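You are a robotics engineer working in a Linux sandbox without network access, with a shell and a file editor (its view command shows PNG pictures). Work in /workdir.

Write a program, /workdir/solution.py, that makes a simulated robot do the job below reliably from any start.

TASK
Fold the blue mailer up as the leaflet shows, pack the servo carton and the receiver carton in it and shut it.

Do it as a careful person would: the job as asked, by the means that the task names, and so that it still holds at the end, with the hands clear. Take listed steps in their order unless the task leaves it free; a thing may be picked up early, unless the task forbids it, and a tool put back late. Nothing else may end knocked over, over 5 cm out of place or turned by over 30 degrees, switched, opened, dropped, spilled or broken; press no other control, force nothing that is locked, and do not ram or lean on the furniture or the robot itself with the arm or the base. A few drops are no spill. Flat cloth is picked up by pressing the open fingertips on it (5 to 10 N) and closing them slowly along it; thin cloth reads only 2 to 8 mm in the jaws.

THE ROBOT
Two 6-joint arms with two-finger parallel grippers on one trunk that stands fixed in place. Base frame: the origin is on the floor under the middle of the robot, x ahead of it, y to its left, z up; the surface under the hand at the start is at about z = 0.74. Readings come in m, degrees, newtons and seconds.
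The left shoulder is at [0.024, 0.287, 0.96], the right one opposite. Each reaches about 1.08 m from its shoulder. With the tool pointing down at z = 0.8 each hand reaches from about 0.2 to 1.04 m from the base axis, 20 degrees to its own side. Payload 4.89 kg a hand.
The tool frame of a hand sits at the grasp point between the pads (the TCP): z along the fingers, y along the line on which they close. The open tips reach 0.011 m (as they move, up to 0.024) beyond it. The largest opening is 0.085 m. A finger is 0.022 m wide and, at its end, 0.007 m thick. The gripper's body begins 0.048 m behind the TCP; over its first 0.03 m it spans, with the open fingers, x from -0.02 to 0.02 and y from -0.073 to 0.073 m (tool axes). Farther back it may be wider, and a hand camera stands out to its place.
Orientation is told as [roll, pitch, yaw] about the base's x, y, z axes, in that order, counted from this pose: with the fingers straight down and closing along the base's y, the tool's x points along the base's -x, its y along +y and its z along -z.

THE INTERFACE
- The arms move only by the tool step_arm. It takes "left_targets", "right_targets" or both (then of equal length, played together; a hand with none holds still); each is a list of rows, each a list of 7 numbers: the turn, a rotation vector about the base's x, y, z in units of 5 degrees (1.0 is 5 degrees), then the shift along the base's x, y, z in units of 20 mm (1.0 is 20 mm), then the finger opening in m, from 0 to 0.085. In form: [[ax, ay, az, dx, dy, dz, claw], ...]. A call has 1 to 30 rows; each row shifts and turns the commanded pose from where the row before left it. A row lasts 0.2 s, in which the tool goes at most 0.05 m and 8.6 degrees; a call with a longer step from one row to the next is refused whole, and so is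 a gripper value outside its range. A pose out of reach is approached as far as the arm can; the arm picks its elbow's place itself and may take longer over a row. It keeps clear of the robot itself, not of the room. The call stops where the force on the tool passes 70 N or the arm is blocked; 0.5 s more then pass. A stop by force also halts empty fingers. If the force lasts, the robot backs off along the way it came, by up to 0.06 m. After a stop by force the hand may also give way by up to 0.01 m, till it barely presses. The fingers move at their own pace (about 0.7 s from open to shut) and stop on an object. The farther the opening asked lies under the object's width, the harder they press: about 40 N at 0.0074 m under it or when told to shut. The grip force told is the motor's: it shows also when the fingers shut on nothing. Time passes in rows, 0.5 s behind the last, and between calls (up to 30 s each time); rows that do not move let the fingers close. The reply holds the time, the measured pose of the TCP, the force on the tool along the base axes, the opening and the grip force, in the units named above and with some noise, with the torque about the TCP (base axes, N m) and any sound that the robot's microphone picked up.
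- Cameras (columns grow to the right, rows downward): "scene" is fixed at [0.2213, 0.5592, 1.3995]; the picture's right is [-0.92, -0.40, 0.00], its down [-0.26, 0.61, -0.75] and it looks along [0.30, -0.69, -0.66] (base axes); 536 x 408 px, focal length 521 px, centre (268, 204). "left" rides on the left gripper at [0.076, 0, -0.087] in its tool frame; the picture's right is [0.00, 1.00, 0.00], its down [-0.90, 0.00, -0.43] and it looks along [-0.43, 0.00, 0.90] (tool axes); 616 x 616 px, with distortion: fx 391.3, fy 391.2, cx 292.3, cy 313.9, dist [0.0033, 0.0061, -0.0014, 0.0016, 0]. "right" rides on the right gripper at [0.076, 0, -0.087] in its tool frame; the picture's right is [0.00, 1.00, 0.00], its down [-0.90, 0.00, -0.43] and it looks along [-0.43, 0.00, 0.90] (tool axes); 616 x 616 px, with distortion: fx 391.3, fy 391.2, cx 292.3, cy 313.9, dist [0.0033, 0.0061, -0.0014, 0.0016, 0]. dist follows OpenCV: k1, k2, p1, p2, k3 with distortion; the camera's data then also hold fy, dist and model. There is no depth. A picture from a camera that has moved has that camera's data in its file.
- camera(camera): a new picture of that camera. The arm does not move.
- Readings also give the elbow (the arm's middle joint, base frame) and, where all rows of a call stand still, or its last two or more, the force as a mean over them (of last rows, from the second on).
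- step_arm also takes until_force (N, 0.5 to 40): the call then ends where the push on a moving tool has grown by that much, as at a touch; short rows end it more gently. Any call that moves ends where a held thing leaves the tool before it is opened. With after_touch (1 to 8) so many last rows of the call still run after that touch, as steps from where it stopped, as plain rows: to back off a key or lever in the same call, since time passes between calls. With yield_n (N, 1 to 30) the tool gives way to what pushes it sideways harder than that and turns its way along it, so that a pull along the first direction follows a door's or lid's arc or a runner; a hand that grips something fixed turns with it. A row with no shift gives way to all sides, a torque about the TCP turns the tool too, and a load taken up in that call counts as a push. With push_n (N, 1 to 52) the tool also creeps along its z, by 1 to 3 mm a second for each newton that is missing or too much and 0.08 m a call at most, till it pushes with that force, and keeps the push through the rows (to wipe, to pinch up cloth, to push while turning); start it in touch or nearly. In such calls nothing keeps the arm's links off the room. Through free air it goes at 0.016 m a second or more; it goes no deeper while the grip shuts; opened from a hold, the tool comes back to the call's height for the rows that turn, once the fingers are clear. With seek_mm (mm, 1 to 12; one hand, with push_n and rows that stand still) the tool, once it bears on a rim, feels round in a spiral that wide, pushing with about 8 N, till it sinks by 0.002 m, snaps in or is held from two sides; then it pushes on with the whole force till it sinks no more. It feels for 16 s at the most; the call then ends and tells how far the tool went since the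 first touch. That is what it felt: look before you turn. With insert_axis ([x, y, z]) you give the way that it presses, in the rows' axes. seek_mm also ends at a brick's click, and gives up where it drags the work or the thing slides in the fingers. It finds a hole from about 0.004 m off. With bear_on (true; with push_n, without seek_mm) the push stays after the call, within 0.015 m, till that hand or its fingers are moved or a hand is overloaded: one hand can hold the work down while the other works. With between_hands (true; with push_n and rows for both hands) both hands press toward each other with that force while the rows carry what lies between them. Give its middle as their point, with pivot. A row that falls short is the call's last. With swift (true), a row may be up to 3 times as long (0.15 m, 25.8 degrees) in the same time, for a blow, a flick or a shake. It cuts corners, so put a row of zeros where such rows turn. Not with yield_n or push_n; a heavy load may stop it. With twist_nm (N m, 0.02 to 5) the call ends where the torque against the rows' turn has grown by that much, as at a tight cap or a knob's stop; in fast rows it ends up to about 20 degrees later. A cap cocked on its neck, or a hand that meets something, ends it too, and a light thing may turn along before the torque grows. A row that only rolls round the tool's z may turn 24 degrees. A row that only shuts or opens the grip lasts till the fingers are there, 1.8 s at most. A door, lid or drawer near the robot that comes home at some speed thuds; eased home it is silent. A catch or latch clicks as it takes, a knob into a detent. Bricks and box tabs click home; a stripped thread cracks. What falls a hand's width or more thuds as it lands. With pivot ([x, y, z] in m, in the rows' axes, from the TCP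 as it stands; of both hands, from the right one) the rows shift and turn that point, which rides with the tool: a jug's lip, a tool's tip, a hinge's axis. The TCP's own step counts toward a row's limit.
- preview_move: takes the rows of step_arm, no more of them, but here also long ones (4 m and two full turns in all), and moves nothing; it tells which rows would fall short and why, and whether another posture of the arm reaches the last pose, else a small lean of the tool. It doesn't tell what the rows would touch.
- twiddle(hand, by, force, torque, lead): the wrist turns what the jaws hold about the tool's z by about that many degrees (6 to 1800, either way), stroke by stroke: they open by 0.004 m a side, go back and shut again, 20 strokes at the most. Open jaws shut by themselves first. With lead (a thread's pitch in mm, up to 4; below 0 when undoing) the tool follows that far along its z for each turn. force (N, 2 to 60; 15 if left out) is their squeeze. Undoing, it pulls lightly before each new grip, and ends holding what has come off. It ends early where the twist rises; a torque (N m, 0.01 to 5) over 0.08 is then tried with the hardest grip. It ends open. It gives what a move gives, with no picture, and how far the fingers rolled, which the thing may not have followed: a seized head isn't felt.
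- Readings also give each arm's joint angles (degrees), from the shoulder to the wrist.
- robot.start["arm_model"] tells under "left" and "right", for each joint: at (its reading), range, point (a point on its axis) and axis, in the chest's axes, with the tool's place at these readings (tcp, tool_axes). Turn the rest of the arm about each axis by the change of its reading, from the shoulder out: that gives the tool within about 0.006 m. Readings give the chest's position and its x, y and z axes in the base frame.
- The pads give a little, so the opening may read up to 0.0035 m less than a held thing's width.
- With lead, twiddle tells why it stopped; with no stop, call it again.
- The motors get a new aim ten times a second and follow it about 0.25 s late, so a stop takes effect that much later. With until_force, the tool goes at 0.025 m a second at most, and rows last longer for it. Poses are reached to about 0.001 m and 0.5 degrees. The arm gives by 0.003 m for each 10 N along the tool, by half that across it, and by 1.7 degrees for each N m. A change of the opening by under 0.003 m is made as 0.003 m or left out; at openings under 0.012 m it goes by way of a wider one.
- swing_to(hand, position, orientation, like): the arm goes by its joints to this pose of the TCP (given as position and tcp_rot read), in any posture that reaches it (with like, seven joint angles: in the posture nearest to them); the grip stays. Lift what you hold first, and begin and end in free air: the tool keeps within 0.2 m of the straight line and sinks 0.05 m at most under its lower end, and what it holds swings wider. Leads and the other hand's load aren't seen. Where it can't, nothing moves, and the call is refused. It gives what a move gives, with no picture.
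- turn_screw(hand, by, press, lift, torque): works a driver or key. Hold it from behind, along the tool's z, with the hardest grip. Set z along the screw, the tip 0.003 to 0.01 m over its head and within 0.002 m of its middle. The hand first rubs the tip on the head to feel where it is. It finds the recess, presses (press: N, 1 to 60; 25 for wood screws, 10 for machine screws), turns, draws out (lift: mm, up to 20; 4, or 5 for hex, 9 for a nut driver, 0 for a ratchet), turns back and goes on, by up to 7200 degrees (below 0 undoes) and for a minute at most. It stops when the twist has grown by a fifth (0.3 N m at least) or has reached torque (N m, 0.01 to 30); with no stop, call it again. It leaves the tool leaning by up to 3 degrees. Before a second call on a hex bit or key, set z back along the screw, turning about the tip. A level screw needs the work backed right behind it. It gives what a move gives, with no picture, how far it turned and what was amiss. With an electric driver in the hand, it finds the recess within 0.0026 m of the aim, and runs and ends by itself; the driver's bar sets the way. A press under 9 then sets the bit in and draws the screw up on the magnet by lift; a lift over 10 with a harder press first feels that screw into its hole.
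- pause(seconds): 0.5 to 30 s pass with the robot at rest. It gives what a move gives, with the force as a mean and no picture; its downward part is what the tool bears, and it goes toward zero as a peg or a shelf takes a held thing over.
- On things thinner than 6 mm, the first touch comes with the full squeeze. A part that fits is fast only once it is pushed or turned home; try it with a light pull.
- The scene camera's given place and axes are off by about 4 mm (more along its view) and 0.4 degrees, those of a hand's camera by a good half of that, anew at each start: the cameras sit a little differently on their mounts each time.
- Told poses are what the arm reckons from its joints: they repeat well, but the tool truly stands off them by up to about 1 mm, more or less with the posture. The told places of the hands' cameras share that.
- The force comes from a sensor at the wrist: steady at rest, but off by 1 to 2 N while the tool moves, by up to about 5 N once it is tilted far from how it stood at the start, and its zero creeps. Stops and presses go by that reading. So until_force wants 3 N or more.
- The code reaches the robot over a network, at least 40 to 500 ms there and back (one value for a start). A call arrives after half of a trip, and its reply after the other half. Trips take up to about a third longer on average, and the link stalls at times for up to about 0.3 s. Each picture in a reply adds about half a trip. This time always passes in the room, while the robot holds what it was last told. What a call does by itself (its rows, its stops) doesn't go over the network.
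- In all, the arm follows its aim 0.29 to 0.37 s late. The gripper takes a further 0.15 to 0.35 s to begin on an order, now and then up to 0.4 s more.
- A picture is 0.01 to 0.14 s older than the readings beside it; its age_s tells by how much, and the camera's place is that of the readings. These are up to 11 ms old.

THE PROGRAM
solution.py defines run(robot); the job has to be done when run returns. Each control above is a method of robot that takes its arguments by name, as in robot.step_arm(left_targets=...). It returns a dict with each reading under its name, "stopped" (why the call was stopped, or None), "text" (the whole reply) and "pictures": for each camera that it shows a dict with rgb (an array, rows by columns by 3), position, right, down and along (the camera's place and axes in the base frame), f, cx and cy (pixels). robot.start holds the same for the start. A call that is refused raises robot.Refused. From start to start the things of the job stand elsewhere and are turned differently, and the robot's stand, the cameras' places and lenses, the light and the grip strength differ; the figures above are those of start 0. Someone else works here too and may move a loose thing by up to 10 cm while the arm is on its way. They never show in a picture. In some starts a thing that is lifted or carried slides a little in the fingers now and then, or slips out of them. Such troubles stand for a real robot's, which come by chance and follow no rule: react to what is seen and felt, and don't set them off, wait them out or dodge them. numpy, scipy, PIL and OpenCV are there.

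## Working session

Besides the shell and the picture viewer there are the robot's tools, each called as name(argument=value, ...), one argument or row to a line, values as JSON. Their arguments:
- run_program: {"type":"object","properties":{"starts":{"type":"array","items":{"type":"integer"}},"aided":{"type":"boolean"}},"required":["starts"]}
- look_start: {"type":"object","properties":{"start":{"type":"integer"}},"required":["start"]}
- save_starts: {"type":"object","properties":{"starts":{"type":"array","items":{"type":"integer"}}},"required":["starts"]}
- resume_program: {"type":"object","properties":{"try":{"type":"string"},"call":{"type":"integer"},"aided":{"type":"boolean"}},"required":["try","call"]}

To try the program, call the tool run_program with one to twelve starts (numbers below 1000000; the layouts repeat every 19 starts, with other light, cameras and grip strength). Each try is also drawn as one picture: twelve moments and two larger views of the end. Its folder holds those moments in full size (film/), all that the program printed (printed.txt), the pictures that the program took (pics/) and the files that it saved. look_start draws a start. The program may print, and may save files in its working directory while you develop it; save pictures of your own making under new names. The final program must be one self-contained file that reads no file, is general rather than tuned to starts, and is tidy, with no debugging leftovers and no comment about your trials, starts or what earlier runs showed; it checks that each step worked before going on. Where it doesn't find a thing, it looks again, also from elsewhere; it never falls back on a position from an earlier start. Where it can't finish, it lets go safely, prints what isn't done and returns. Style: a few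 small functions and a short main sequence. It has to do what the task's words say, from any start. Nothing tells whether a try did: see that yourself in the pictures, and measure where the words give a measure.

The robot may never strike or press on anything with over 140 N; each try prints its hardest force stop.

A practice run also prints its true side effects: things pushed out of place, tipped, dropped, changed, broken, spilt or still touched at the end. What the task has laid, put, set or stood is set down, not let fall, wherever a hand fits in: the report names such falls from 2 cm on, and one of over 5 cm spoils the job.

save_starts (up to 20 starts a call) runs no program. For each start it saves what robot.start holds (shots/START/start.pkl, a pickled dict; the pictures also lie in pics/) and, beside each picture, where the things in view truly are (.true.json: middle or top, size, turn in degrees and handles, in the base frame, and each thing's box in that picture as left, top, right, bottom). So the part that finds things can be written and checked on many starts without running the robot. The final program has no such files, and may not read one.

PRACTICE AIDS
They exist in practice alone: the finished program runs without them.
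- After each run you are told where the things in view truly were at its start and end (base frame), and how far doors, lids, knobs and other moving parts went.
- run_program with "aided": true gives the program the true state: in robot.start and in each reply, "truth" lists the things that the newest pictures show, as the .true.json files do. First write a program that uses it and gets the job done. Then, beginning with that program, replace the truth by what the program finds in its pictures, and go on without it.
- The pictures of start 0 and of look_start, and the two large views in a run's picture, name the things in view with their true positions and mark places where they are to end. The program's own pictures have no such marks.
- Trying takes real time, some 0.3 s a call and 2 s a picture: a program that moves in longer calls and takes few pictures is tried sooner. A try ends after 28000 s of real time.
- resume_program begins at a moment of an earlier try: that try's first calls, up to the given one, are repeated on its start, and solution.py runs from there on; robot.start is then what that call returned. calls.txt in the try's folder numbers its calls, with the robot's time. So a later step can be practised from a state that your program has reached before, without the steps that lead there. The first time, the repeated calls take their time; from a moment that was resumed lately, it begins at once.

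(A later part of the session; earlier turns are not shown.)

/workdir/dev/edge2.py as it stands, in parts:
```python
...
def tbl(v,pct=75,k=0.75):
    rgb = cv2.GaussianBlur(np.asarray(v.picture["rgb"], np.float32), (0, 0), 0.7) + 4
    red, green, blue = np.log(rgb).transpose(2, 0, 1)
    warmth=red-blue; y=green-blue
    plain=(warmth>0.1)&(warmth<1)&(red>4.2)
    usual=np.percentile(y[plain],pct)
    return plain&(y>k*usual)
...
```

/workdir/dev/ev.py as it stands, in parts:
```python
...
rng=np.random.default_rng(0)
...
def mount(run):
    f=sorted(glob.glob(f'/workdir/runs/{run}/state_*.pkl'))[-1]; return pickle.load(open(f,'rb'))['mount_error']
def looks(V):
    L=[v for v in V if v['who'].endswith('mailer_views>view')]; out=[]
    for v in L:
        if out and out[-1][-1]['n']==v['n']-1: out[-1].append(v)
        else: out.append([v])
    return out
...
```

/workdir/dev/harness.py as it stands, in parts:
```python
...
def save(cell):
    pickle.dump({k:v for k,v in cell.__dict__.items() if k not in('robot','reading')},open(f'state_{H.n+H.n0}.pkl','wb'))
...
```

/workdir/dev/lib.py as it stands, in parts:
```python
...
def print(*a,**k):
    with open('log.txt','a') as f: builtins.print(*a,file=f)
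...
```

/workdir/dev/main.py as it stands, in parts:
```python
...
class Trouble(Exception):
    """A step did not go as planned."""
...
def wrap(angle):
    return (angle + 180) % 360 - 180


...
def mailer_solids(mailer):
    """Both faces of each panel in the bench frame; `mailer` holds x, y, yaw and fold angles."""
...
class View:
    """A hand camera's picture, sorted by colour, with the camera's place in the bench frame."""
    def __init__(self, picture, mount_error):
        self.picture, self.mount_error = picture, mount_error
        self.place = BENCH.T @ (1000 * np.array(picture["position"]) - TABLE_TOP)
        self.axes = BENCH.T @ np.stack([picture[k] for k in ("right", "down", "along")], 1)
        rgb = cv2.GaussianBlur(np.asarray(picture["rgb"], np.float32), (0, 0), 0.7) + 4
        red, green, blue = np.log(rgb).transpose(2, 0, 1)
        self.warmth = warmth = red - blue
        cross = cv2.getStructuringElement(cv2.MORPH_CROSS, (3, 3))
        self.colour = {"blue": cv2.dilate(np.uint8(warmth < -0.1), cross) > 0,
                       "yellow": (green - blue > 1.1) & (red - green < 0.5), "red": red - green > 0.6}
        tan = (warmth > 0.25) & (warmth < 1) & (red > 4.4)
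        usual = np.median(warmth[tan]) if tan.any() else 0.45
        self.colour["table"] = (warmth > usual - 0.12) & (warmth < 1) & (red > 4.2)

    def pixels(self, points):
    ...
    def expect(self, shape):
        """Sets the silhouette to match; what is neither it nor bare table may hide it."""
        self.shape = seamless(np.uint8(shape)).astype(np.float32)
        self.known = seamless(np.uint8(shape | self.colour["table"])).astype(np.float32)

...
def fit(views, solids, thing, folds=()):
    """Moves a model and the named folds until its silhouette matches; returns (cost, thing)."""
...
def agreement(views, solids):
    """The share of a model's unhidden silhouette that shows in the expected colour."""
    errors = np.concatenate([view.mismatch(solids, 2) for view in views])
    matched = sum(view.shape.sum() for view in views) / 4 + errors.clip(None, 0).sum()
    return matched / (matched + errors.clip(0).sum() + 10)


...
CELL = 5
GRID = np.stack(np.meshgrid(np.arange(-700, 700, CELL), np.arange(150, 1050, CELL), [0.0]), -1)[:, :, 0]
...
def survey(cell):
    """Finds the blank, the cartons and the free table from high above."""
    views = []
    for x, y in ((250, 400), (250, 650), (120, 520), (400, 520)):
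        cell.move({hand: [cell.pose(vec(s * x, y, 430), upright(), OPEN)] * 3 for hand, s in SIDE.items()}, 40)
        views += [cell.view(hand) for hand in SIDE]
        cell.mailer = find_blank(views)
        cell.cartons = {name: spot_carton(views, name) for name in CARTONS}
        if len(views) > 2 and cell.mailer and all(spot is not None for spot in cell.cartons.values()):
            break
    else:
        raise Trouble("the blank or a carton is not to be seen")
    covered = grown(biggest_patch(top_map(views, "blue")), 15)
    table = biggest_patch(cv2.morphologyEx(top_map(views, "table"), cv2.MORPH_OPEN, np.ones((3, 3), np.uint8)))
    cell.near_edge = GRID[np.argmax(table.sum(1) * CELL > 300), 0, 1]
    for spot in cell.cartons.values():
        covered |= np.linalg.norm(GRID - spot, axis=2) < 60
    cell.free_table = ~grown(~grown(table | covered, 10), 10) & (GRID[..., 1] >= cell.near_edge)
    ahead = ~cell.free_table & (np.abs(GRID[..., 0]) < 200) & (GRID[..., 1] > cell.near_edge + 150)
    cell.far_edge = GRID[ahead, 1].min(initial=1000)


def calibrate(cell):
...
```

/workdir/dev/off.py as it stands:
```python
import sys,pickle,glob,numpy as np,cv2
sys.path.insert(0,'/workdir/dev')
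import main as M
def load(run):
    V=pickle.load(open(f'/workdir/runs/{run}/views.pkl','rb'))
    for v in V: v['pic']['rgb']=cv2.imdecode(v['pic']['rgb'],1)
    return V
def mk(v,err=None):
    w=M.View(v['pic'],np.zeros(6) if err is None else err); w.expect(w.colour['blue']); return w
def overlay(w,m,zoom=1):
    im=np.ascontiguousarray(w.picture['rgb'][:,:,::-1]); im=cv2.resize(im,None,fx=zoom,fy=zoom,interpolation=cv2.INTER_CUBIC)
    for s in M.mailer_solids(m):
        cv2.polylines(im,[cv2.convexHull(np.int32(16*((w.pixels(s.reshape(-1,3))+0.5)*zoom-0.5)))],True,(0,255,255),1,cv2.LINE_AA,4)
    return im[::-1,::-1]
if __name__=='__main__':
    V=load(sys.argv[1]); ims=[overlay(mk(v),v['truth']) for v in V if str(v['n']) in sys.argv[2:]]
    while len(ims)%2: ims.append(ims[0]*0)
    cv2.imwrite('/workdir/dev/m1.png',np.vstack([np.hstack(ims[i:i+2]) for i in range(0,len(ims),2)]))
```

View /workdir/dev/m1.png

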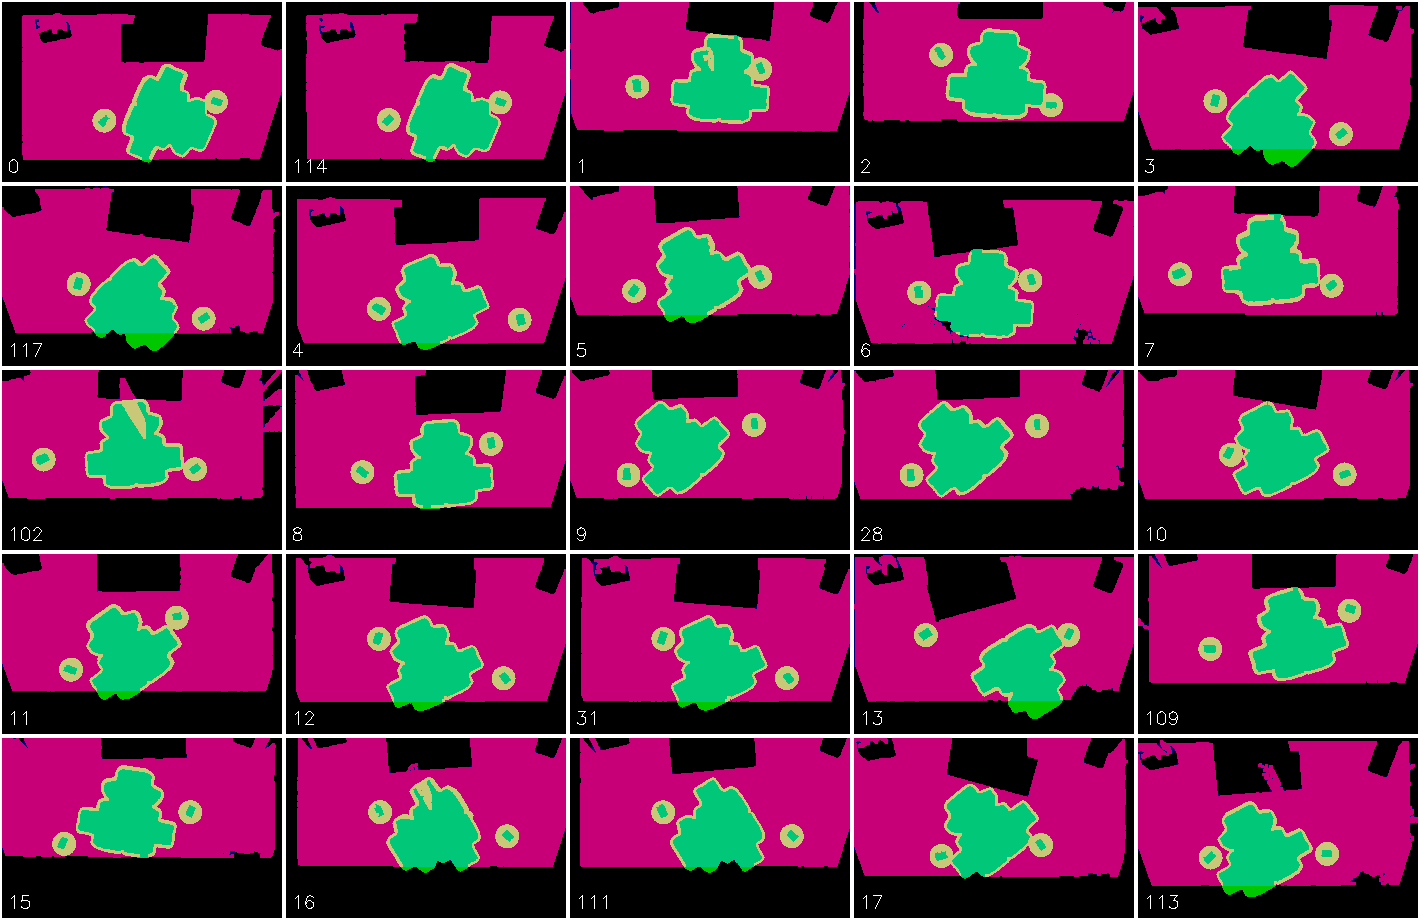

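```bash
cd /workdir/dev; cat ev.py; cat harness.py; ls; ls ../runs | tail -40 | tr '\n' ' '; nproc
```

```text
from off import *
import time
np.set_printoptions(suppress=True,precision=1)
rng=np.random.default_rng(0)
short=lambda n:(n[0].upper()+''.join(w[0] for w in n.split()[1:]) if ' ' in n else n)
def mount(run):
    f=sorted(glob.glob(f'/workdir/runs/{run}/state_*.pkl'))[-1]; return pickle.load(open(f,'rb'))['mount_error']
def looks(V):
    L=[v for v in V if v['who'].endswith('mailer_views>view')]; out=[]
    for v in L:
        if out and out[-1][-1]['n']==v['n']-1: out[-1].append(v)
        else: out.append([v])
    return out
def nominal(T):
    g={}
    for k,v in T.items():
        if k in('x','y','yaw'): continue
        if 'ear' in k: g[k]=88 if v>45 else (-25 if T.get(k.split()[1],0)>80 and T['back']>80 else 0)
        elif k in('front','back'): g[k]=0 if v<20 else 45 if v<65 else 90
        elif 'outer' in k: g[k]=90*(v>45)
        elif 'top' in k: g[k]=81*(v>45)
        elif 'inner' in k: g[k]=98*(v>45)
        elif 'wing' in k: g[k]=92*(v>45)
        elif k=='tuck': g[k]=90 if v>80 else 52*(v>25)
        elif k=='lid': g[k]=90 if v>80 else 52*(v>25)
    return g
if __name__=='__main__':
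  for run in sys.argv[1:]:
    V=load(run); errs=mount(run); print(run)
    for L in looks(V):
        T=L[-1]['truth']; g=nominal(T); W=[mk(v,errs[v['hand']]) for v in L]
        if not g['back'] or len(L)==1: continue
        g.update(x=T['x']+rng.normal()*3,y=T['y']+rng.normal()*3,yaw=T['yaw']+rng.normal())
        out=f"#{L[-1]['n']}"
        for free in ([],['back'],['back','front']):
            c,m=M.fit(W,M.mailer_solids,g,tuple(free))
            out+=f" | ({m['x']-T['x']:.1f},{m['y']-T['y']:.1f},{M.wrap(m['yaw']-T['yaw']):.1f}) "+' '.join(f"{k[0]}{m[k]-T[k]:+.0f}" for k in free)
        print(out)
"""dev wrapper: logs, saves views with truth, optionally steers by truth"""
import sys,pickle,traceback,builtins,time,json
import numpy as np
import main as M
np.set_printoptions(suppress=True,precision=1)
def log(*a):
    with open('log.txt','a') as f: builtins.print(*a,file=f)
NAMES={'front wall':'front','back wall':'back','lid':'lid','tuck flap':'tuck'}
for s in ('left','right'):
    for k,v in {'front ear':'front ear','back ear':'back ear','outer wall':'side','wall top':'top','inner wall':'inner','lid wing':'wing'}.items(): NAMES[s+' '+k]=s+' '+v
short=lambda n:(n[0].upper()+''.join(w[0] for w in n.split()[1:]) if ' ' in n else n)
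fm=lambda v:'('+','.join(f'{x:.1f}' for x in v)+')'
class H:
    truth={}; cartons={}; fresh=set(); n=0; steer=False; verbose=(); views=[]; cell=None; t=0; tilt=0
def note(r):
    H.t=r.get('time_s',H.t); t=r.get('truth') or []
    if isinstance(t,dict): t=t['things']
    for x in t:
        n=x['name']
        if n=='blue mailer':
            H.truth.update(x=-x['centre'][1]*1000,y=x['centre'][0]*1000,yaw=M.wrap(x['yaw']+90)); H.tilt=x['tilt']; H.fresh|={'x','y','yaw'}
        elif n[12:] in NAMES: H.truth[NAMES[n[12:]]]=x['now']; H.fresh.add(NAMES[n[12:]])
        elif n in M.CARTONS: H.cartons[n]=(-x['centre'][1]*1000,x['centre'][0]*1000,x['centre'][2]*1000-740,M.wrap(2*x['yaw'])/2,x['tilt'])
    P={'front wall':(0,-56.5),'back wall':(0,56.5),'left outer wall':(-98.2,0),'right outer wall':(98.2,0)}
    a=[];b=[]
    for x in t:
        n=x['name'][12:]
        if x['name']=='blue mailer': a.append((0,0)); b.append((-x['centre'][1]*1000,x['centre'][0]*1000))
        if n in P: a.append(P[n]); b.append((-x['pivot'][1]*1000,x['pivot'][0]*1000))
        if n.endswith('wall top') and abs(H.truth.get(n.split()[0]+' side',9))<2: a.append((161.3*M.SIDE[n.split()[0]],0)); b.append((-x['pivot'][1]*1000,x['pivot'][0]*1000))
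    if len(a)>=4 and H.tilt<1:
        a=np.array(a)@[1,1j]; b=np.array(b)@[1,1j]; q=np.sum((b-b.mean())*np.conj(a-a.mean())); q/=abs(q); c=b.mean()-q*a.mean()
        H.truth.update(x=c.real,y=c.imag,yaw=np.degrees(np.angle(q)))
def state(m,only=None): return ' '.join(f'{short(k)}={v:.0f}' for k,v in m.items() if k not in('x','y','yaw') and abs(v)>1.4 and (only is None or k in only))
class Proxy:
    def __init__(s,robot): s.r=robot; s.start=robot.start; s.Refused=robot.Refused; note(robot.start)
    def __getattr__(s,name):
        def call(**kw):
            if name!='camera': H.fresh=set()
            r=getattr(s.r,name)(**kw); H.n+=1; note(r)
            extra=[l[:200] for l in r['text'].split('\n') if not l.startswith(('time_s','left_','right_','chest')) and not any(k in l for k in ('joints allow','changed by as much','stops so far','hardest press'))]
            fr=[f.name for f in traceback.extract_stack() if f.filename.endswith('main.py') and f.name not in('send','move','follow','go','shift','jaws','run','attempt','pinch','<lambda>','<listcomp>')]
            if name!='camera' and extra: log(f'   #{H.n}','>'.join(fr[-2:]),extra)
            if name!='camera':
                other=[l[:260] for l in r['text'].split('\n') if not l.startswith(('time_s','left_','right_','chest','stops so')) and 'joints allow' not in l]
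                if other:
                    with open('texts.txt','a') as f: builtins.print(H.n,fr[-1:],other,file=f)
            if name=='camera':
                p=dict(r['pictures'][kw['camera']]); p['rgb']=M.cv2.imencode('.png',np.asarray(p['rgb'],np.uint8))[1]
                H.views.append(dict(hand=kw['camera'],n=H.n,who='>'.join(fr),truth=dict(H.truth),fresh=set(H.fresh),cartons=dict(H.cartons),pic=p))
            elif any(v in fr for v in H.verbose) and fr[-1] not in ('look','withdraw'):
                c=H.cell; old=c.reading; c.reading=r; out=''
                for h in M.SIDE:
                    if h+'_targets' in kw or name=='pause':
                        p,R,_=c.measured(h,0); out+=f" {h[0]}{fm(c.axes.T@(p+R[:,2]*M.tip_length(c.opening(h))-c.origin))} F{fm(c.force(h))} o{c.opening(h):.1f} g{r[h+'_finger_force']:.0f}"
                    elif np.linalg.norm(c.force(h))>2: out+=f" [{h[0]} F{fm(c.force(h))}]"
                c.reading=old; log(f' #{H.n} {fr[-1]}{out}',state(H.truth,H.fresh))
            return r
        return call
def patch():
    look0=M.look; fit0=M.fit; agree0=M.agreement; mc0=M.measure_carton
    def agreement(views,solids):
        H.agree=agree0(views,solids); return 1 if H.steer and len(solids)>1 else H.agree
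    M.agreement=agreement
    def look(cell,hands=M.SIDE,expected=None,**kw):
        t0=time.process_time(); views=look0(cell,hands,expected,**kw); m=cell.mailer; T=H.truth
        who=[f.name for f in traceback.extract_stack() if f.filename.endswith(('main.py','solution.py')) and f.name not in('worked','looks_like','attempt','fold','look_while_held','<lambda>')][-1]
        if 'x' in T: err=f"err({m['x']-T['x']:.1f},{m['y']-T['y']:.1f},{M.wrap(m['yaw']-T['yaw']):.1f}) "+' '.join(f"{short(k)}{m[k]-T.get(k,0):+.0f}" for k in m if k not in('x','y','yaw') and (k in (expected or ()) or k in('front','back')))+' | '+state(T,[*(expected or ()),'front','back'])
        else: err=state(m)
        log(f"#{H.n} t{H.t:.0f} look[{''.join(h[0] for h in hands)}] {who} ({m['x']:.0f},{m['y']:.0f},{m['yaw']:.0f}) a{H.agree:.2f} cpu{time.process_time()-t0:.0f}",err)
        if H.steer: cell.mailer.update(T); cell.work_on(cell.mailer)
        save(cell); return views
    M.look=look
    def measure_carton(view,name):
        t0=time.process_time(); c=mc0(view,name); T=H.cartons.get(name)
        if c is None: log(f'#{H.n} {name} not measured',T)
        elif T: log(f"#{H.n} {name} {c['size']} a{H.agree:.2f} cpu{time.process_time()-t0:.0f} err({c['x']-T[0]:.1f},{c['y']-T[1]:.1f},{M.wrap(2*(c['yaw']-T[3]))/2:.0f}) true{fm(T)}")
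        else: log(f"#{H.n} {name} {c['size']} a{H.agree:.2f} ({c['x']:.0f},{c['y']:.0f},{c['yaw']:.0f})")
        return c
    M.measure_carton=measure_carton
    view0=M.Cell.view
    def view(c,h):
        p,R,_=c.measured(h,0); d=p-c.aim[h][0]; da=np.linalg.norm(M.turn_between(R,c.aim[h][1]))
        if np.linalg.norm(d)>1.5 or da>0.7: log(f' ~#{H.n} {h} aim off',fm(d),f'{da:.1f}')
        return view0(c,h)
    M.Cell.view=view
    init0=M.Cell.__init__
    def init(s,r): init0(s,r); H.cell=s
    M.Cell.__init__=init
    tinit=M.Trouble.__init__
    def trouble(s,*a): log(f'!! #{H.n} Trouble',*a,'in',traceback.extract_stack()[-2].name); tinit(s,*a)
    M.Trouble.__init__=trouble
def save(cell):
    pickle.dump({k:v for k,v in cell.__dict__.items() if k not in('robot','reading')},open(f'state_{H.n+H.n0}.pkl','wb'))
def run(robot,steer=False,verbose=(),steps=None,resume=None):
    H.steer=steer; H.verbose=verbose; H.n0=0; patch(); robot=Proxy(robot); t0=time.time()
    try:
        if steps is None: M.run(robot)
        else:
            cell=M.Cell(robot)
            if steps=='all': steps=[f.__name__ for f in M.STEPS.values()]
            if resume:
                cell.__dict__.update(pickle.load(open(resume,'rb'))); H.n=int(resume.split('_')[-1][:-4])
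            for s in steps:
                (getattr(M,s) if isinstance(s,str) else s)(cell); save(cell)
                log(f'== #{H.n} t{H.t:.0f} real{time.time()-t0:.0f} done',s if isinstance(s,str) else '')
                if s=='shut': log('END',state(H.truth))
                if s=='take_stock': log('edges',cell.near_edge,cell.far_edge,fm(cell.mailer.values()),*map(fm,cell.cartons.values()),*map(fm,cell.mount_error.values()))
    except Exception as e: log('EXC',repr(e)[:200],[(f.name,f.lineno) for f in traceback.extract_tb(e.__traceback__)][1:])
    pickle.dump(H.views,open('views.pkl','wb'))
__pycache__
cal.py
colour.py
cols.py
dry.py
ed.py
edge.py
edge2.py
ev.py
exp.py
grip.py
harness.py
last.sh
lib.py
m.png
m1.png
m2.png
main.py
main_c5.py
mont.py
off.py
ov.py
rect.py
rs.py
steps.py
sum.sh
summ.py
surveys.json
t1.py
t2.py
t9.py
top.py
047_start0 048_start0 048_start12 048_start13 048_start3 048_start4 048_start6 049_start13 049_start4 050_start0 050_start3 050_start6 051_start1 051_start2 051_start3 051_start6 052_start6 053_start6 054_start6 055_start6 056_start12 056_start16 056_start3 056_start5 056_start6 056_start7 056_start8 056_start9 057_start10 057_start11 057_start15 057_start17 057_start28 057_start31 058_start102 058_start109 058_start111 058_start113 058_start114 058_start117 2
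```

```bash
cd /workdir/dev; cat off.py; cat > ev2.py <<'E'
from ev import *
from edge2 import tbl
import cv2
cv2.setNumThreads(1)
for run in sys.argv[1:]:
    V=load(run); errs=mount(run); R=[]
    for L in looks(V):
        T=L[-1]['truth']
        if 'x' not in T: continue
        g={k:v for k,v in T.items() if 'top' not in k and 'inner' not in k}
        g.update(x=T['x']+rng.normal()*3,y=T['y']+rng.normal()*3,yaw=T['yaw']+rng.normal())
        free=[k for k in ('front','back') if g.get(k,0)>20]
        row=[]
        for new in (0,1):
            W=[mk(v,errs[v['hand']]) for v in L]
            if new:
                for w in W: w.colour['table']=tbl(w); w.expect(w.colour['blue'])
            c,m=M.fit(W,M.mailer_solids,g,free)
            row+=[np.hypot(m['x']-T['x'],m['y']-T['y']),abs(M.wrap(m['yaw']-T['yaw'])),max([abs(m[k]-T[k]) for k in free]+[0]),M.agreement(W,M.mailer_solids(m))]
        R.append(row)
    R=np.array(R); np.set_printoptions(precision=2,linewidth=200)
    print(run,len(R),'med',np.median(R,0),'maxdiff new-old',(R[:,4:7]-R[:,:3]).max(0),(R[:,4:7]-R[:,:3]).min(0),'agree min',R[:,3].min().round(3),R[:,7].min().round(3),flush=True)
E
(OMP_NUM_THREADS=1 python ev2.py 056_start12 056_start16 056_start3 056_start5 056_start6 056_start7 056_start8 > a.txt &  OMP_NUM_THREADS=1 python ev2.py 056_start9 057_start10 057_start11 057_start15 057_start17 057_start28 057_start31 > b.txt; wait); cat a.txt b.txt
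```

```text
import sys,pickle,glob,numpy as np,cv2
sys.path.insert(0,'/workdir/dev')
import main as M
def load(run):
    V=pickle.load(open(f'/workdir/runs/{run}/views.pkl','rb'))
    for v in V: v['pic']['rgb']=cv2.imdecode(v['pic']['rgb'],1)
    return V
def mk(v,err=None):
    w=M.View(v['pic'],np.zeros(6) if err is None else err); w.expect(w.colour['blue']); return w
def overlay(w,m,zoom=1):
    im=np.ascontiguousarray(w.picture['rgb'][:,:,::-1]); im=cv2.resize(im,None,fx=zoom,fy=zoom,interpolation=cv2.INTER_CUBIC)
    for s in M.mailer_solids(m):
        cv2.polylines(im,[cv2.convexHull(np.int32(16*((w.pixels(s.reshape(-1,3))+0.5)*zoom-0.5)))],True,(0,255,255),1,cv2.LINE_AA,4)
    return im[::-1,::-1]
if __name__=='__main__':
    V=load(sys.argv[1]); ims=[overlay(mk(v),v['truth']) for v in V if str(v['n']) in sys.argv[2:]]
    while len(ims)%2: ims.append(ims[0]*0)
    cv2.imwrite('/workdir/dev/m1.png',np.vstack([np.hstack(ims[i:i+2]) for i in range(0,len(ims),2)]))
056_start12 29 med [2.61 0.21 3.24 0.95 2.58 0.24 3.19 0.95] maxdiff new-old [17.52  0.96 22.73] [-19.86  -0.27 -26.79] agree min 0.543 0.543
056_start16 20 med [2.42 0.39 3.06 0.98 2.3  0.39 3.04 0.98] maxdiff new-old [28.14 10.26 33.03] [-9.72 -2.66 -6.75] agree min 0.828 0.845
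056_start3 22 med [1.67 0.35 2.27 0.98 1.77 0.35 3.19 0.98] maxdiff new-old [ 0.41  0.06 28.07] [-10.73  -1.38  -0.62] agree min 0.713 0.714
056_start5 29 med [4.64 0.66 4.43 0.87 4.74 0.74 3.97 0.88] maxdiff new-old [12.3   0.8  12.89] [-55.93 -26.27 -47.16] agree min 0.575 0.576
056_start6 29 med [2.46 0.31 2.96 0.99 2.42 0.59 2.81 0.99] maxdiff new-old [31.64  8.51 50.53] [-29.68  -8.8  -36.43] agree min 0.586 0.583
056_start7 20 med [1.36 0.29 2.67 0.99 1.28 0.26 2.39 0.99] maxdiff new-old [2.48 0.11 1.73] [-7.23 -2.19 -7.15] agree min 0.837 0.831
056_start8 31 med [4.9  0.73 3.62 0.72 4.91 0.69 4.83 0.72] maxdiff new-old [ 8.48  0.53 16.9 ] [-27.14  -1.09 -41.32] agree min 0.547 0.547
056_start9 26 med [1.87 0.24 3.45 0.98 2.08 0.27 2.69 0.98] maxdiff new-old [ 2.02 12.81 39.67] [ -1.99  -0.11 -14.  ] agree min 0.716 0.717
057_start10 25 med [1.38 0.16 0.78 0.98 1.33 0.17 0.89 0.99] maxdiff new-old [0.51 0.12 1.72] [-0.46 -0.08 -1.37] agree min 0.948 0.967
057_start11 25 med [0.76 0.22 1.17 0.98 0.64 0.21 1.12 0.98] maxdiff new-old [0.18 0.16 0.69] [-0.43 -0.38 -7.94] agree min 0.942 0.961
057_start15 26 med [1.17 0.2  0.9  0.99 1.24 0.15 0.82 0.99] maxdiff new-old [0.5  0.21 5.74] [-0.57 -0.41 -0.75] agree min 0.946 0.965
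057_start17 25 med [1.11 0.28 0.79 0.99 1.1  0.3  0.81 0.99] maxdiff new-old [0.27 0.09 5.45] [-0.1  -0.16 -0.48] agree min 0.946 0.966
057_start28 25 med [1.49 0.3  0.89 0.99 1.48 0.27 0.93 0.99] maxdiff new-old [0.5  0.21 1.01] [-0.22 -0.2  -1.59] agree min 0.951 0.967
057_start31 25 med [0.93 0.29 0.87 0.98 0.84 0.32 0.78 0.99] maxdiff new-old [0.21 0.12 0.38] [-0.31 -0.1  -1.03] agree min 0.945 0.968
```

```bash
cd /workdir/dev; python - <<'E'
p='main.py'
s=open(p).read()
def sub(a,b):
    global s
    assert s.count(a)==1,a
    s=s.replace(a,b)
sub("""        self.warmth = warmth = red - blue
""","""        self.warmth, yellowness = red - blue, green - blue
""")
sub("""np.uint8(warmth < -0.1), cross) > 0,
                       "yellow": (green - blue > 1.1) & (red - green < 0.5), "red": red - green > 0.6}
        tan = (warmth > 0.25) & (warmth < 1) & (red > 4.4)
        usual = np.median(warmth[tan]) if tan.any() else 0.45
        self.colour["table"] = (warmth > usual - 0.12) & (warmth < 1) & (red > 4.2)
""","""np.uint8(self.warmth < -0.1), cross) > 0,
                       "yellow": (yellowness > 1.1) & (red - green < 0.5), "red": red - green > 0.6}
        warm = (self.warmth > 0.1) & (self.warmth < 1) & (red > 4.2)
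        self.colour["table"] = warm & (yellowness > 0.75 * np.percentile(np.append(yellowness[warm], 0), 75))
""")
sub("""    cell.near_edge = GRID[np.argmax(table.sum(1) * CELL > 300), 0, 1]
    for spot in cell.cartons.values():
        covered |= np.linalg.norm(GRID - spot, axis=2) < 60
""","""    for spot in cell.cartons.values():
        covered |= np.linalg.norm(GRID - spot, axis=2) < 60
    rows = (table | covered)[:, np.abs(GRID[0, :, 0]) < 400].mean(1) > 0.8
    if not rows.any():
        raise Trouble("the table's edge is not to be seen")
    cell.near_edge = GRID[rows.argmax(), 0, 1]
""")
sub("""    ahead = ~cell.free_table & (np.abs(GRID[..., 0]) < 200) & (GRID[..., 1] > cell.near_edge + 150)
    cell.far_edge = GRID[ahead, 1].min(initial=1000)
""","""    ahead = (np.abs(GRID[..., 0]) < 200) & (GRID[..., 1] > max(cell.near_edge + 350, cell.mailer["y"]))
    cell.far_edge = GRID[ahead & ~cell.free_table, 1].min(initial=1000)
""")
open(p,'w').write(s)
E
cat > edge3.py <<'E'
from edge import *
import main as M
seen=json.load(open('surveys.json'))
class C:
    def __init__(s,views): s.v=iter(views)
    def move(s,*a): pass
    def pose(s,*a): return 0
    def view(s,h): return next(s.v)
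for s,d in sorted(seen.items(),key=lambda t:(int(t[0])%19,int(t[0]))):
    c=C(load(d)); M.survey(c); print(s,c.near_edge,c.far_edge,end=' | ')
E
python edge3.py; cat colour.py; ls ../shots/0 ../shots/0/pics
```

```text
0 265.0 745.0 | 114 265.0 750.0 | 1 410.0 870.0 | 2 455.0 965.0 | 3 315.0 770.0 | 117 315.0 775.0 | 4 265.0 755.0 | 5 410.0 865.0 | 6 265.0 710.0 | 7 415.0 895.0 | 102 410.0 895.0 | 8 365.0 825.0 | 9 410.0 905.0 | 28 405.0 900.0 | 10 410.0 855.0 | 11 365.0 860.0 | 12 315.0 780.0 | 31 315.0 780.0 | 13 315.0 740.0 | 109 405.0 875.0 | 15 455.0 945.0 | 16 410.0 875.0 | 111 410.0 870.0 | 17 360.0 760.0 | 113 315.0 770.0 | import sys,json,numpy as np,cv2
sys.path.insert(0,'dev')
from rect import *
def stat(p):
    p=p.reshape(-1,3).astype(float)+4
    u=np.log(p[:,0]/p[:,2]); v=np.log(p[:,0]/p[:,1]); return u,v,p.max(1)
for s in range(19):
  for c in ('left','right'):
    cam=load(f'shots/{s}/pics/000_{c}'); T=json.load(open(f'shots/{s}/pics/000_{c}.true.json'))['things']
    im=cv2.GaussianBlur(cam['rgb'],(0,0),0.8); u,v,b=stat(im)
    warm=(u>0.3)&(b>70); ut,vt,bt=np.median(u[warm]),np.median(v[warm]),np.median(b[warm])
    out=f'{s:2d}{c[0]} table u{ut:.2f} v{vt:.2f} b{bt:.0f}'
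    blue=u<-0.15
    if blue.sum()>2000: out+=f' blue u{np.percentile(u[blue],50):.2f} b{np.median(b[blue]):.0f}'
    uf,vf,bf=stat(im[590:,:]); out+=f' body u{np.median(uf):.2f} b{np.median(bf):.0f}'
    for t in T:
        if 'carton' in t['name'] and 'box' in t:
            l,tp,r,bo=[max(0,x) for x in t['box']]; uu,vv,bb=stat(im[tp:bo,l:r])
            if len(uu)>300:
                if 'servo' in t['name']: w=uu-vv; k=w>np.percentile(w,75); out+=f' yellow u{np.median(uu[k]):.2f} v{np.median(vv[k]):.2f}'
                else: k=vv>np.percentile(vv,75); out+=f' red u{np.median(uu[k]):.2f} v{np.median(vv[k]):.2f}'
    print(out)
../shots/0:
pics
start.pkl

../shots/0/pics:
000_left.json
000_left.png
000_left.true.json
000_right.json
000_right.png
000_right.true.json
000_scene.json
000_scene.png
000_scene.true.json
```

save_starts(
  starts=[2000,2001,2002,2003,2004,2005,2006,2007,2008,2009,2010,2011,2012,2013,2014,2015,2016,2017,2018,2019],
)

```text
shots/2000: start.pkl, pics/000_scene.true.json, pics/000_right.true.json, pics/000_left.true.json
shots/2001: start.pkl, pics/000_scene.true.json, pics/000_right.true.json, pics/000_left.true.json
shots/2002: start.pkl, pics/000_scene.true.json, pics/000_right.true.json, pics/000_left.true.json
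shots/2003: start.pkl, pics/000_scene.true.json, pics/000_right.true.json, pics/000_left.true.json
shots/2004: start.pkl, pics/000_scene.true.json, pics/000_right.true.json, pics/000_left.true.json
shots/2005: start.pkl, pics/000_scene.true.json, pics/000_right.true.json, pics/000_left.true.json
shots/2006: start.pkl, pics/000_scene.true.json, pics/000_right.true.json, pics/000_left.true.json
shots/2007: start.pkl, pics/000_scene.true.json, pics/000_right.true.json, pics/000_left.true.json
shots/2008: start.pkl, pics/000_scene.true.json, pics/000_right.true.json, pics/000_left.true.json
shots/2009: start.pkl, pics/000_scene.true.json, pics/000_right.true.json, pics/000_left.true.json
shots/2010: start.pkl, pics/000_scene.true.json, pics/000_right.true.json, pics/000_left.true.json
shots/2011: start.pkl, pics/000_scene.true.json, pics/000_right.true.json, pics/000_left.true.json
shots/2012: start.pkl, pics/000_scene.true.json, pics/000_right.true.json, pics/000_left.true.json
shots/2013: start.pkl, pics/000_scene.true.json, pics/000_right.true.json, pics/000_left.true.json
shots/2014: start.pkl, pics/000_scene.true.json, pics/000_right.true.json, pics/000_left.true.json
shots/2015: start.pkl, pics/000_scene.true.json, pics/000_right.true.json, pics/000_left.true.json
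shots/2016: start.pkl, pics/000_scene.true.json, pics/000_right.true.json, pics/000_left.true.json
shots/2017: start.pkl, pics/000_scene.true.json, pics/000_right.true.json, pics/000_left.true.json
shots/2018: start.pkl, pics/000_scene.true.json, pics/000_right.true.json, pics/000_left.true.json
shots/2019: start.pkl, pics/000_scene.true.json, pics/000_right.true.json, pics/000_left.true.json
```

save_starts(
  starts=[2020,2021,2022,2023,2024,2025,2026,2027,2028,2029,2030,2031,2032,2033,2034,2035,2036,2037,2038,2039],
)

```text
shots/2020: start.pkl, pics/000_scene.true.json, pics/000_right.true.json, pics/000_left.true.json
shots/2021: start.pkl, pics/000_scene.true.json, pics/000_right.true.json, pics/000_left.true.json
shots/2022: start.pkl, pics/000_scene.true.json, pics/000_right.true.json, pics/000_left.true.json
shots/2023: start.pkl, pics/000_scene.true.json, pics/000_right.true.json, pics/000_left.true.json
shots/2024: start.pkl, pics/000_scene.true.json, pics/000_right.true.json, pics/000_left.true.json
shots/2025: start.pkl, pics/000_scene.true.json, pics/000_right.true.json, pics/000_left.true.json
shots/2026: start.pkl, pics/000_scene.true.json, pics/000_right.true.json, pics/000_left.true.json
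shots/2027: start.pkl, pics/000_scene.true.json, pics/000_right.true.json, pics/000_left.true.json
shots/2028: start.pkl, pics/000_scene.true.json, pics/000_right.true.json, pics/000_left.true.json
shots/2029: start.pkl, pics/000_scene.true.json, pics/000_right.true.json, pics/000_left.true.json
shots/2030: start.pkl, pics/000_scene.true.json, pics/000_right.true.json, pics/000_left.true.json
shots/2031: start.pkl, pics/000_scene.true.json, pics/000_right.true.json, pics/000_left.true.json
shots/2032: start.pkl, pics/000_scene.true.json, pics/000_right.true.json, pics/000_left.true.json
shots/2033: start.pkl, pics/000_scene.true.json, pics/000_right.true.json, pics/000_left.true.json
shots/2034: start.pkl, pics/000_scene.true.json, pics/000_right.true.json, pics/000_left.true.json
shots/2035: start.pkl, pics/000_scene.true.json, pics/000_right.true.json, pics/000_left.true.json
shots/2036: start.pkl, pics/000_scene.true.json, pics/000_right.true.json, pics/000_left.true.json
shots/2037: start.pkl, pics/000_scene.true.json, pics/000_right.true.json, pics/000_left.true.json
shots/2038: start.pkl, pics/000_scene.true.json, pics/000_right.true.json, pics/000_left.true.json
shots/2039: start.pkl, pics/000_scene.true.json, pics/000_right.true.json, pics/000_left.true.json
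```

save_starts(
  starts=[2040,2041,2042,2043,2044,2045,2046,2047,2048,2049,2050,2051,2052,2053,2054,2055,2056,2057,2058,2059],
)

```text
shots/2040: start.pkl, pics/000_scene.true.json, pics/000_right.true.json, pics/000_left.true.json
shots/2041: start.pkl, pics/000_scene.true.json, pics/000_right.true.json, pics/000_left.true.json
shots/2042: start.pkl, pics/000_scene.true.json, pics/000_right.true.json, pics/000_left.true.json
shots/2043: start.pkl, pics/000_scene.true.json, pics/000_right.true.json, pics/000_left.true.json
shots/2044: start.pkl, pics/000_scene.true.json, pics/000_right.true.json, pics/000_left.true.json
shots/2045: start.pkl, pics/000_scene.true.json, pics/000_right.true.json, pics/000_left.true.json
shots/2046: start.pkl, pics/000_scene.true.json, pics/000_right.true.json, pics/000_left.true.json
shots/2047: start.pkl, pics/000_scene.true.json, pics/000_right.true.json, pics/000_left.true.json
shots/2048: start.pkl, pics/000_scene.true.json, pics/000_right.true.json, pics/000_left.true.json
shots/2049: start.pkl, pics/000_scene.true.json, pics/000_right.true.json, pics/000_left.true.json
shots/2050: start.pkl, pics/000_scene.true.json, pics/000_right.true.json, pics/000_left.true.json
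shots/2051: start.pkl, pics/000_scene.true.json, pics/000_right.true.json, pics/000_left.true.json
shots/2052: start.pkl, pics/000_scene.true.json, pics/000_right.true.json, pics/000_left.true.json
shots/2053: start.pkl, pics/000_scene.true.json, pics/000_right.true.json, pics/000_left.true.json
shots/2054: start.pkl, pics/000_scene.true.json, pics/000_right.true.json, pics/000_left.true.json
shots/2055: start.pkl, pics/000_scene.true.json, pics/000_right.true.json, pics/000_left.true.json
shots/2056: start.pkl, pics/000_scene.true.json, pics/000_right.true.json, pics/000_left.true.json
shots/2057: start.pkl, pics/000_scene.true.json, pics/000_right.true.json, pics/000_left.true.json
shots/2058: start.pkl, pics/000_scene.true.json, pics/000_right.true.json, pics/000_left.true.json
shots/2059: start.pkl, pics/000_scene.true.json, pics/000_right.true.json, pics/000_left.true.json
```

```bash
cd /workdir/dev; cat > col2.py <<'E'
import sys,json,glob,numpy as np,cv2
from PIL import Image
import main as M
rows=[]
for d in sorted(glob.glob('../shots/*')):
  s=int(d.split('/')[-1])
  for c in ('left','right'):
    p=json.load(open(f'{d}/pics/000_{c}.json')); p['rgb']=np.array(Image.open(f'{d}/pics/000_{c}.png').convert('RGB'))
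    T=json.load(open(f'{d}/pics/000_{c}.true.json'))['things']
    v=M.View(p,np.zeros(6)); rgb=cv2.GaussianBlur(np.float32(p['rgb']),(0,0),0.7)+4; R,G,B=np.log(rgb).transpose(2,0,1)
    r=dict(s=s,c=c); t=v.colour['table']
    r['tR'],r['ty'],r['tw']=[np.median(a[t]) for a in (R,G-B,R-B)]; r['clip']=(rgb[...,1][t]>256).mean()
    b=cv2.erode(np.uint8(v.warmth<0),np.ones((9,9),np.uint8))>0; b&=B>4
    if b.sum()>5000: r['blue']=np.median(v.warmth[b]); r['blue95']=np.percentile(v.warmth[b],90)
    body=np.zeros_like(t); body[585:]=1; r['bodyblue']=v.colour['blue'][body].mean(); r['bodyw']=np.median(v.warmth[body])
    r['falseY']=v.colour['yellow'].sum(); r['falseR']=v.colour['red'].sum()
    for x in T:
        if 'carton' in x['name'] and 'box' in x:
            l,tp,rr,bo=[max(0,k) for k in x['box']]; m=np.zeros_like(t); m[max(0,tp-4):bo+4,max(0,l-4):rr+4]=1
            k='Y' if 'servo' in x['name'] else 'R'; col=v.colour['yellow' if k=='Y' else 'red']; r['false'+k]-=col[m].sum()
            if min(x['box'])>2 and max(x['box'])<610 and bo<380:
                r[k]=np.percentile((G-B if k=='Y' else R-G)[m],88); r['share'+k]=col[m].mean()
    rows.append(r)
for k in ('tR','ty','tw','clip','blue','blue95','bodyblue','bodyw','falseY','falseR','Y','shareY','R','shareR'):
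    L=sorted((r[k],r['s'],r['c'][0]) for r in rows if k in r)
    print(k,len(L),'low',[(round(float(a),2),b,c) for a,b,c in L[:3]],'med %.2f'%L[len(L)//2][0],'high',[(round(float(a),2),b,c) for a,b,c in L[-3:]])
E
python col2.py
```

```text
tR 158 low [(5.11, 2056, 'l'), (5.13, 2, 'l'), (5.17, 2052, 'l')] med 5.35 high [(5.55, 2059, 'r'), (5.55, 10, 'l'), (5.55, 2059, 'l')]
ty 158 low [(0.23, 6, 'l'), (0.24, 2032, 'r'), (0.25, 2015, 'r')] med 0.31 high [(0.39, 2026, 'r'), (0.39, 2014, 'r'), (0.4, 2058, 'r')]
tw 158 low [(0.28, 6, 'l'), (0.31, 2032, 'r'), (0.33, 2015, 'r')] med 0.47 high [(0.59, 12, 'l'), (0.6, 2014, 'l'), (0.63, 2014, 'r')]
clip 158 low [(0.0, 0, 'r'), (0.0, 1, 'l'), (0.0, 1, 'r')] med 0.00 high [(0.0, 9, 'l'), (0.02, 2059, 'r'), (0.03, 10, 'l')]
blue 157 low [(-0.81, 6, 'l'), (-0.8, 2, 'r'), (-0.79, 2011, 'l')] med -0.67 high [(-0.54, 2059, 'r'), (-0.53, 2047, 'l'), (-0.19, 2020, 'l')]
blue95 157 low [(-0.72, 2011, 'l'), (-0.71, 2, 'r'), (-0.71, 3, 'l')] med -0.59 high [(-0.06, 2027, 'l'), (-0.04, 2055, 'r'), (-0.04, 6, 'l')]
bodyblue 158 low [(0.0, 1, 'l'), (0.0, 7, 'l'), (0.0, 7, 'r')] med 0.01 high [(0.14, 0, 'l'), (0.15, 2048, 'r'), (0.23, 2008, 'l')]
bodyw 158 low [(0.04, 6, 'l'), (0.06, 2011, 'l'), (0.08, 2, 'r')] med 0.21 high [(0.38, 2042, 'r'), (0.43, 2033, 'r'), (0.43, 2058, 'r')]
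falseY 158 low [(0.0, 0, 'l'), (0.0, 0, 'r'), (0.0, 1, 'l')] med 0.00 high [(0.0, 2058, 'r'), (0.0, 2059, 'l'), (0.0, 2059, 'r')]
falseR 158 low [(0.0, 0, 'l'), (0.0, 0, 'r'), (0.0, 1, 'l')] med 0.00 high [(90.0, 2027, 'r'), (91.0, 2031, 'r'), (110.0, 2014, 'r')]
Y 55 low [(1.55, 18, 'l'), (1.56, 0, 'l'), (1.6, 2019, 'l')] med 2.21 high [(2.52, 2002, 'l'), (2.57, 2047, 'l'), (2.66, 2059, 'l')]
shareY 55 low [(0.17, 18, 'l'), (0.18, 0, 'l'), (0.18, 2019, 'l')] med 0.24 high [(0.36, 2015, 'l'), (0.38, 2028, 'l'), (0.38, 2042, 'l')]
R 56 low [(0.72, 2049, 'r'), (0.79, 2019, 'r'), (0.85, 2012, 'r')] med 1.08 high [(1.35, 2042, 'r'), (1.36, 2028, 'r'), (1.37, 11, 'r')]
shareR 56 low [(0.15, 2049, 'r'), (0.18, 2012, 'r'), (0.18, 2059, 'r')] med 0.25 high [(0.35, 2022, 'r'), (0.36, 11, 'r'), (0.39, 2035, 'r')]
```

```bash
cd /workdir/dev; cat > col3.py <<'E'
import sys,json,glob,numpy as np,cv2
from PIL import Image
import main as M
ims=[]
for a in sys.argv[1:]:
    s,c=a[:-1],{'l':'left','r':'right'}[a[-1]]; d=f'../shots/{s}'
    p=json.load(open(f'{d}/pics/000_{c}.json')); p['rgb']=np.array(Image.open(f'{d}/pics/000_{c}.png').convert('RGB'))
    v=M.View(p,np.zeros(6)); o=np.zeros_like(p['rgb'])
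    for k,col in (('table',(120,120,120)),('blue',(0,80,255)),('yellow',(255,255,0)),('red',(255,0,0))): o[v.colour[k]]=col
    cv2.putText(o,a,(10,600),0,1.2,(255,255,255),2)
    ims.append(cv2.resize(np.vstack([p['rgb'],o]),None,fx=0.5,fy=0.5,interpolation=cv2.INTER_AREA))
Image.fromarray(np.vstack([np.hstack(ims[i:i+5]) for i in range(0,len(ims),5)])).save('m1.png')
E
python col3.py 2049r 2020l 2059r 2027l 2055r 2032r 2014r 2058r 2008l 2019r
```

```text
(no output)
```

View /workdir/dev/m1.png

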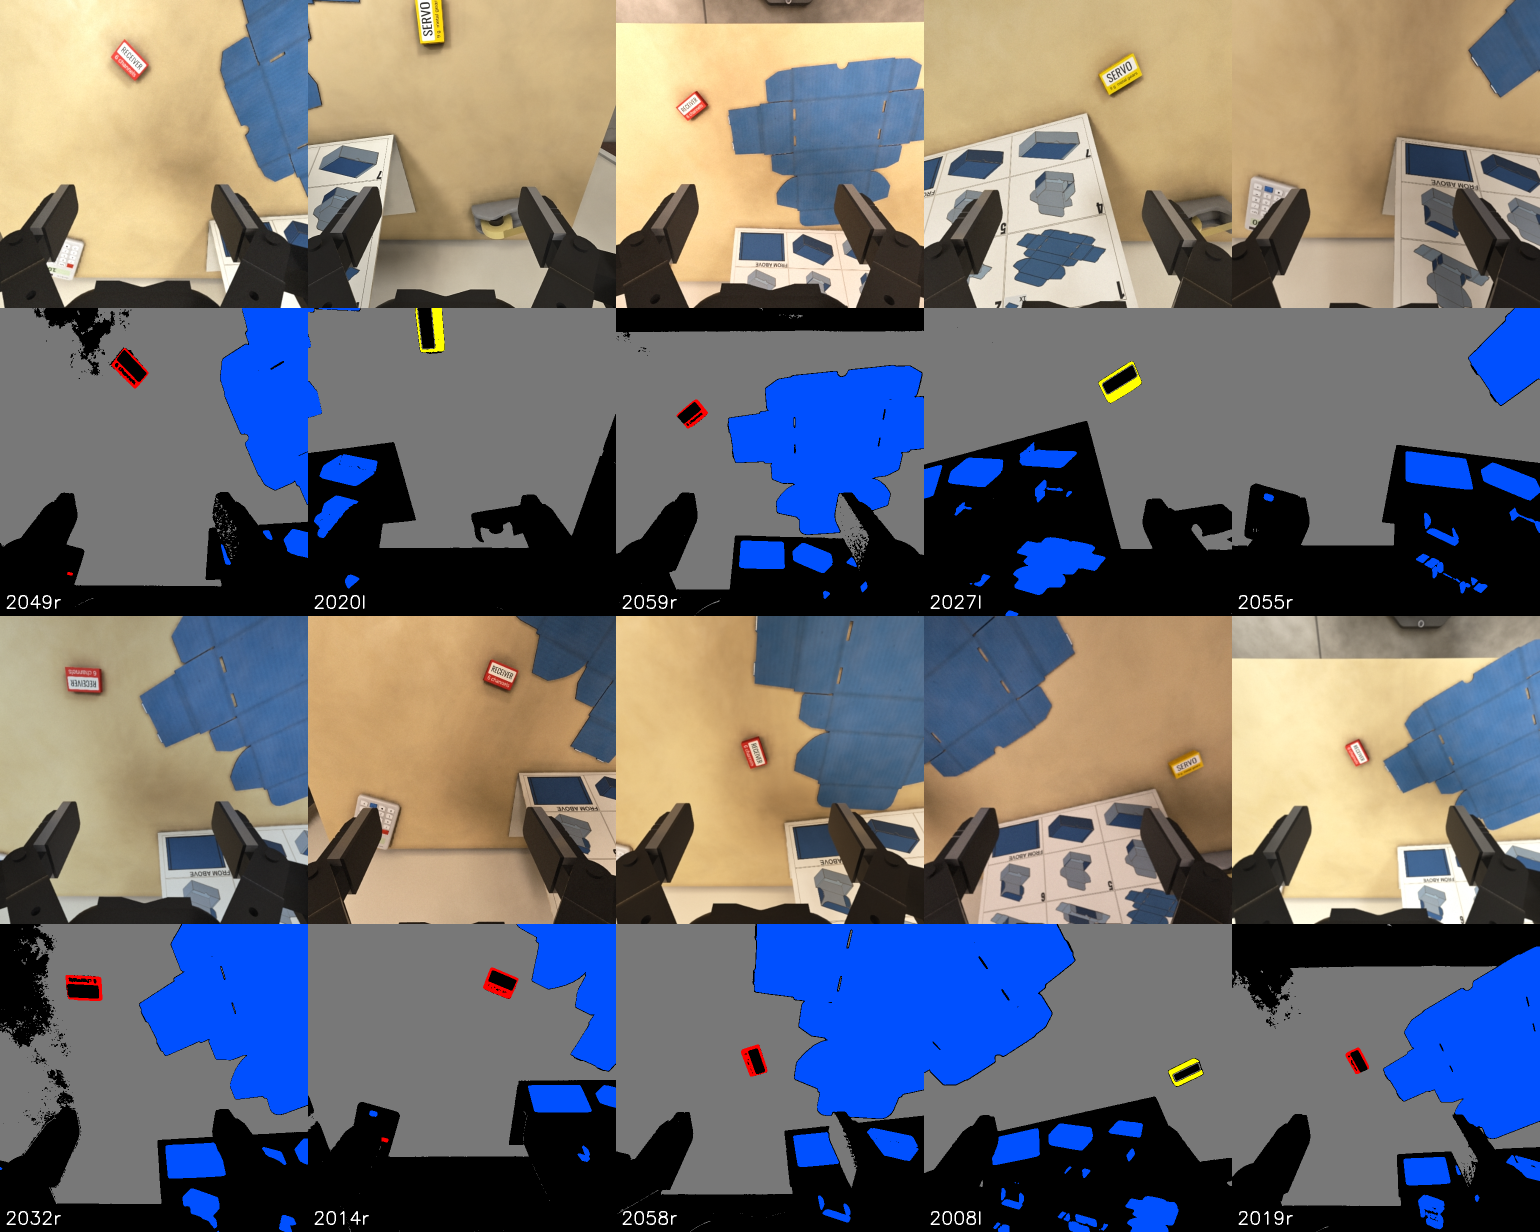

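```bash
cd /workdir/dev; python - <<'E'
p='main.py'
s=open(p).read()
def sub(a,b):
    global s
    assert s.count(a)==1,a
    s=s.replace(a,b)
sub("""        self.warmth, yellowness = red - blue, green - blue
""","""        self.warmth = red - blue
""")
sub('"yellow": (yellowness > 1.1)','"yellow": (green - blue > 1.1)')
sub("""        self.colour["table"] = warm & (yellowness > 0.75 * np.percentile(np.append(yellowness[warm], 0), 75))
""","""        tan = green - blue + 0.1 * red           # the table is yellower and brighter than the floor
        self.colour["table"] = warm & (tan > np.percentile(np.append(tan[warm], 0), 75) - 0.095)
""")
open(p,'w').write(s)
E
python col3.py 2049r 2020l 2059r 2027l 2055r 2032r 2014r 2058r 2008l 2019r; cp m1.png m2.png; python edge3.py
sed -i 's/for new in (0,1):/for new in (0,):/' edge2.py; python edge2.py >/dev/null; python -c "
from PIL import Image
a=Image.open('m2.png');b=Image.open('m1.png');a=a.resize((1100,880));b=b.resize((1100,712));c=Image.new('RGB',(1100,1592));c.paste(a,(0,0));c.paste(b,(0,880));c.save('m1.png')"
```

```text
0 265.0 745.0 | 114 265.0 745.0 | 1 410.0 870.0 | 2 455.0 960.0 | 3 315.0 770.0 | 117 315.0 775.0 | 4 265.0 755.0 | 5 410.0 865.0 | 6 260.0 710.0 | 7 415.0 895.0 | 102 410.0 895.0 | 8 365.0 825.0 | 9 410.0 905.0 | 28 405.0 900.0 | 10 410.0 850.0 | 11 365.0 860.0 | 12 315.0 780.0 | 31 315.0 780.0 | 13 315.0 740.0 | 109 405.0 875.0 | 15 455.0 945.0 | 16 410.0 875.0 | 111 410.0 870.0 | 17 360.0 760.0 | 113 315.0 770.0 | 
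```

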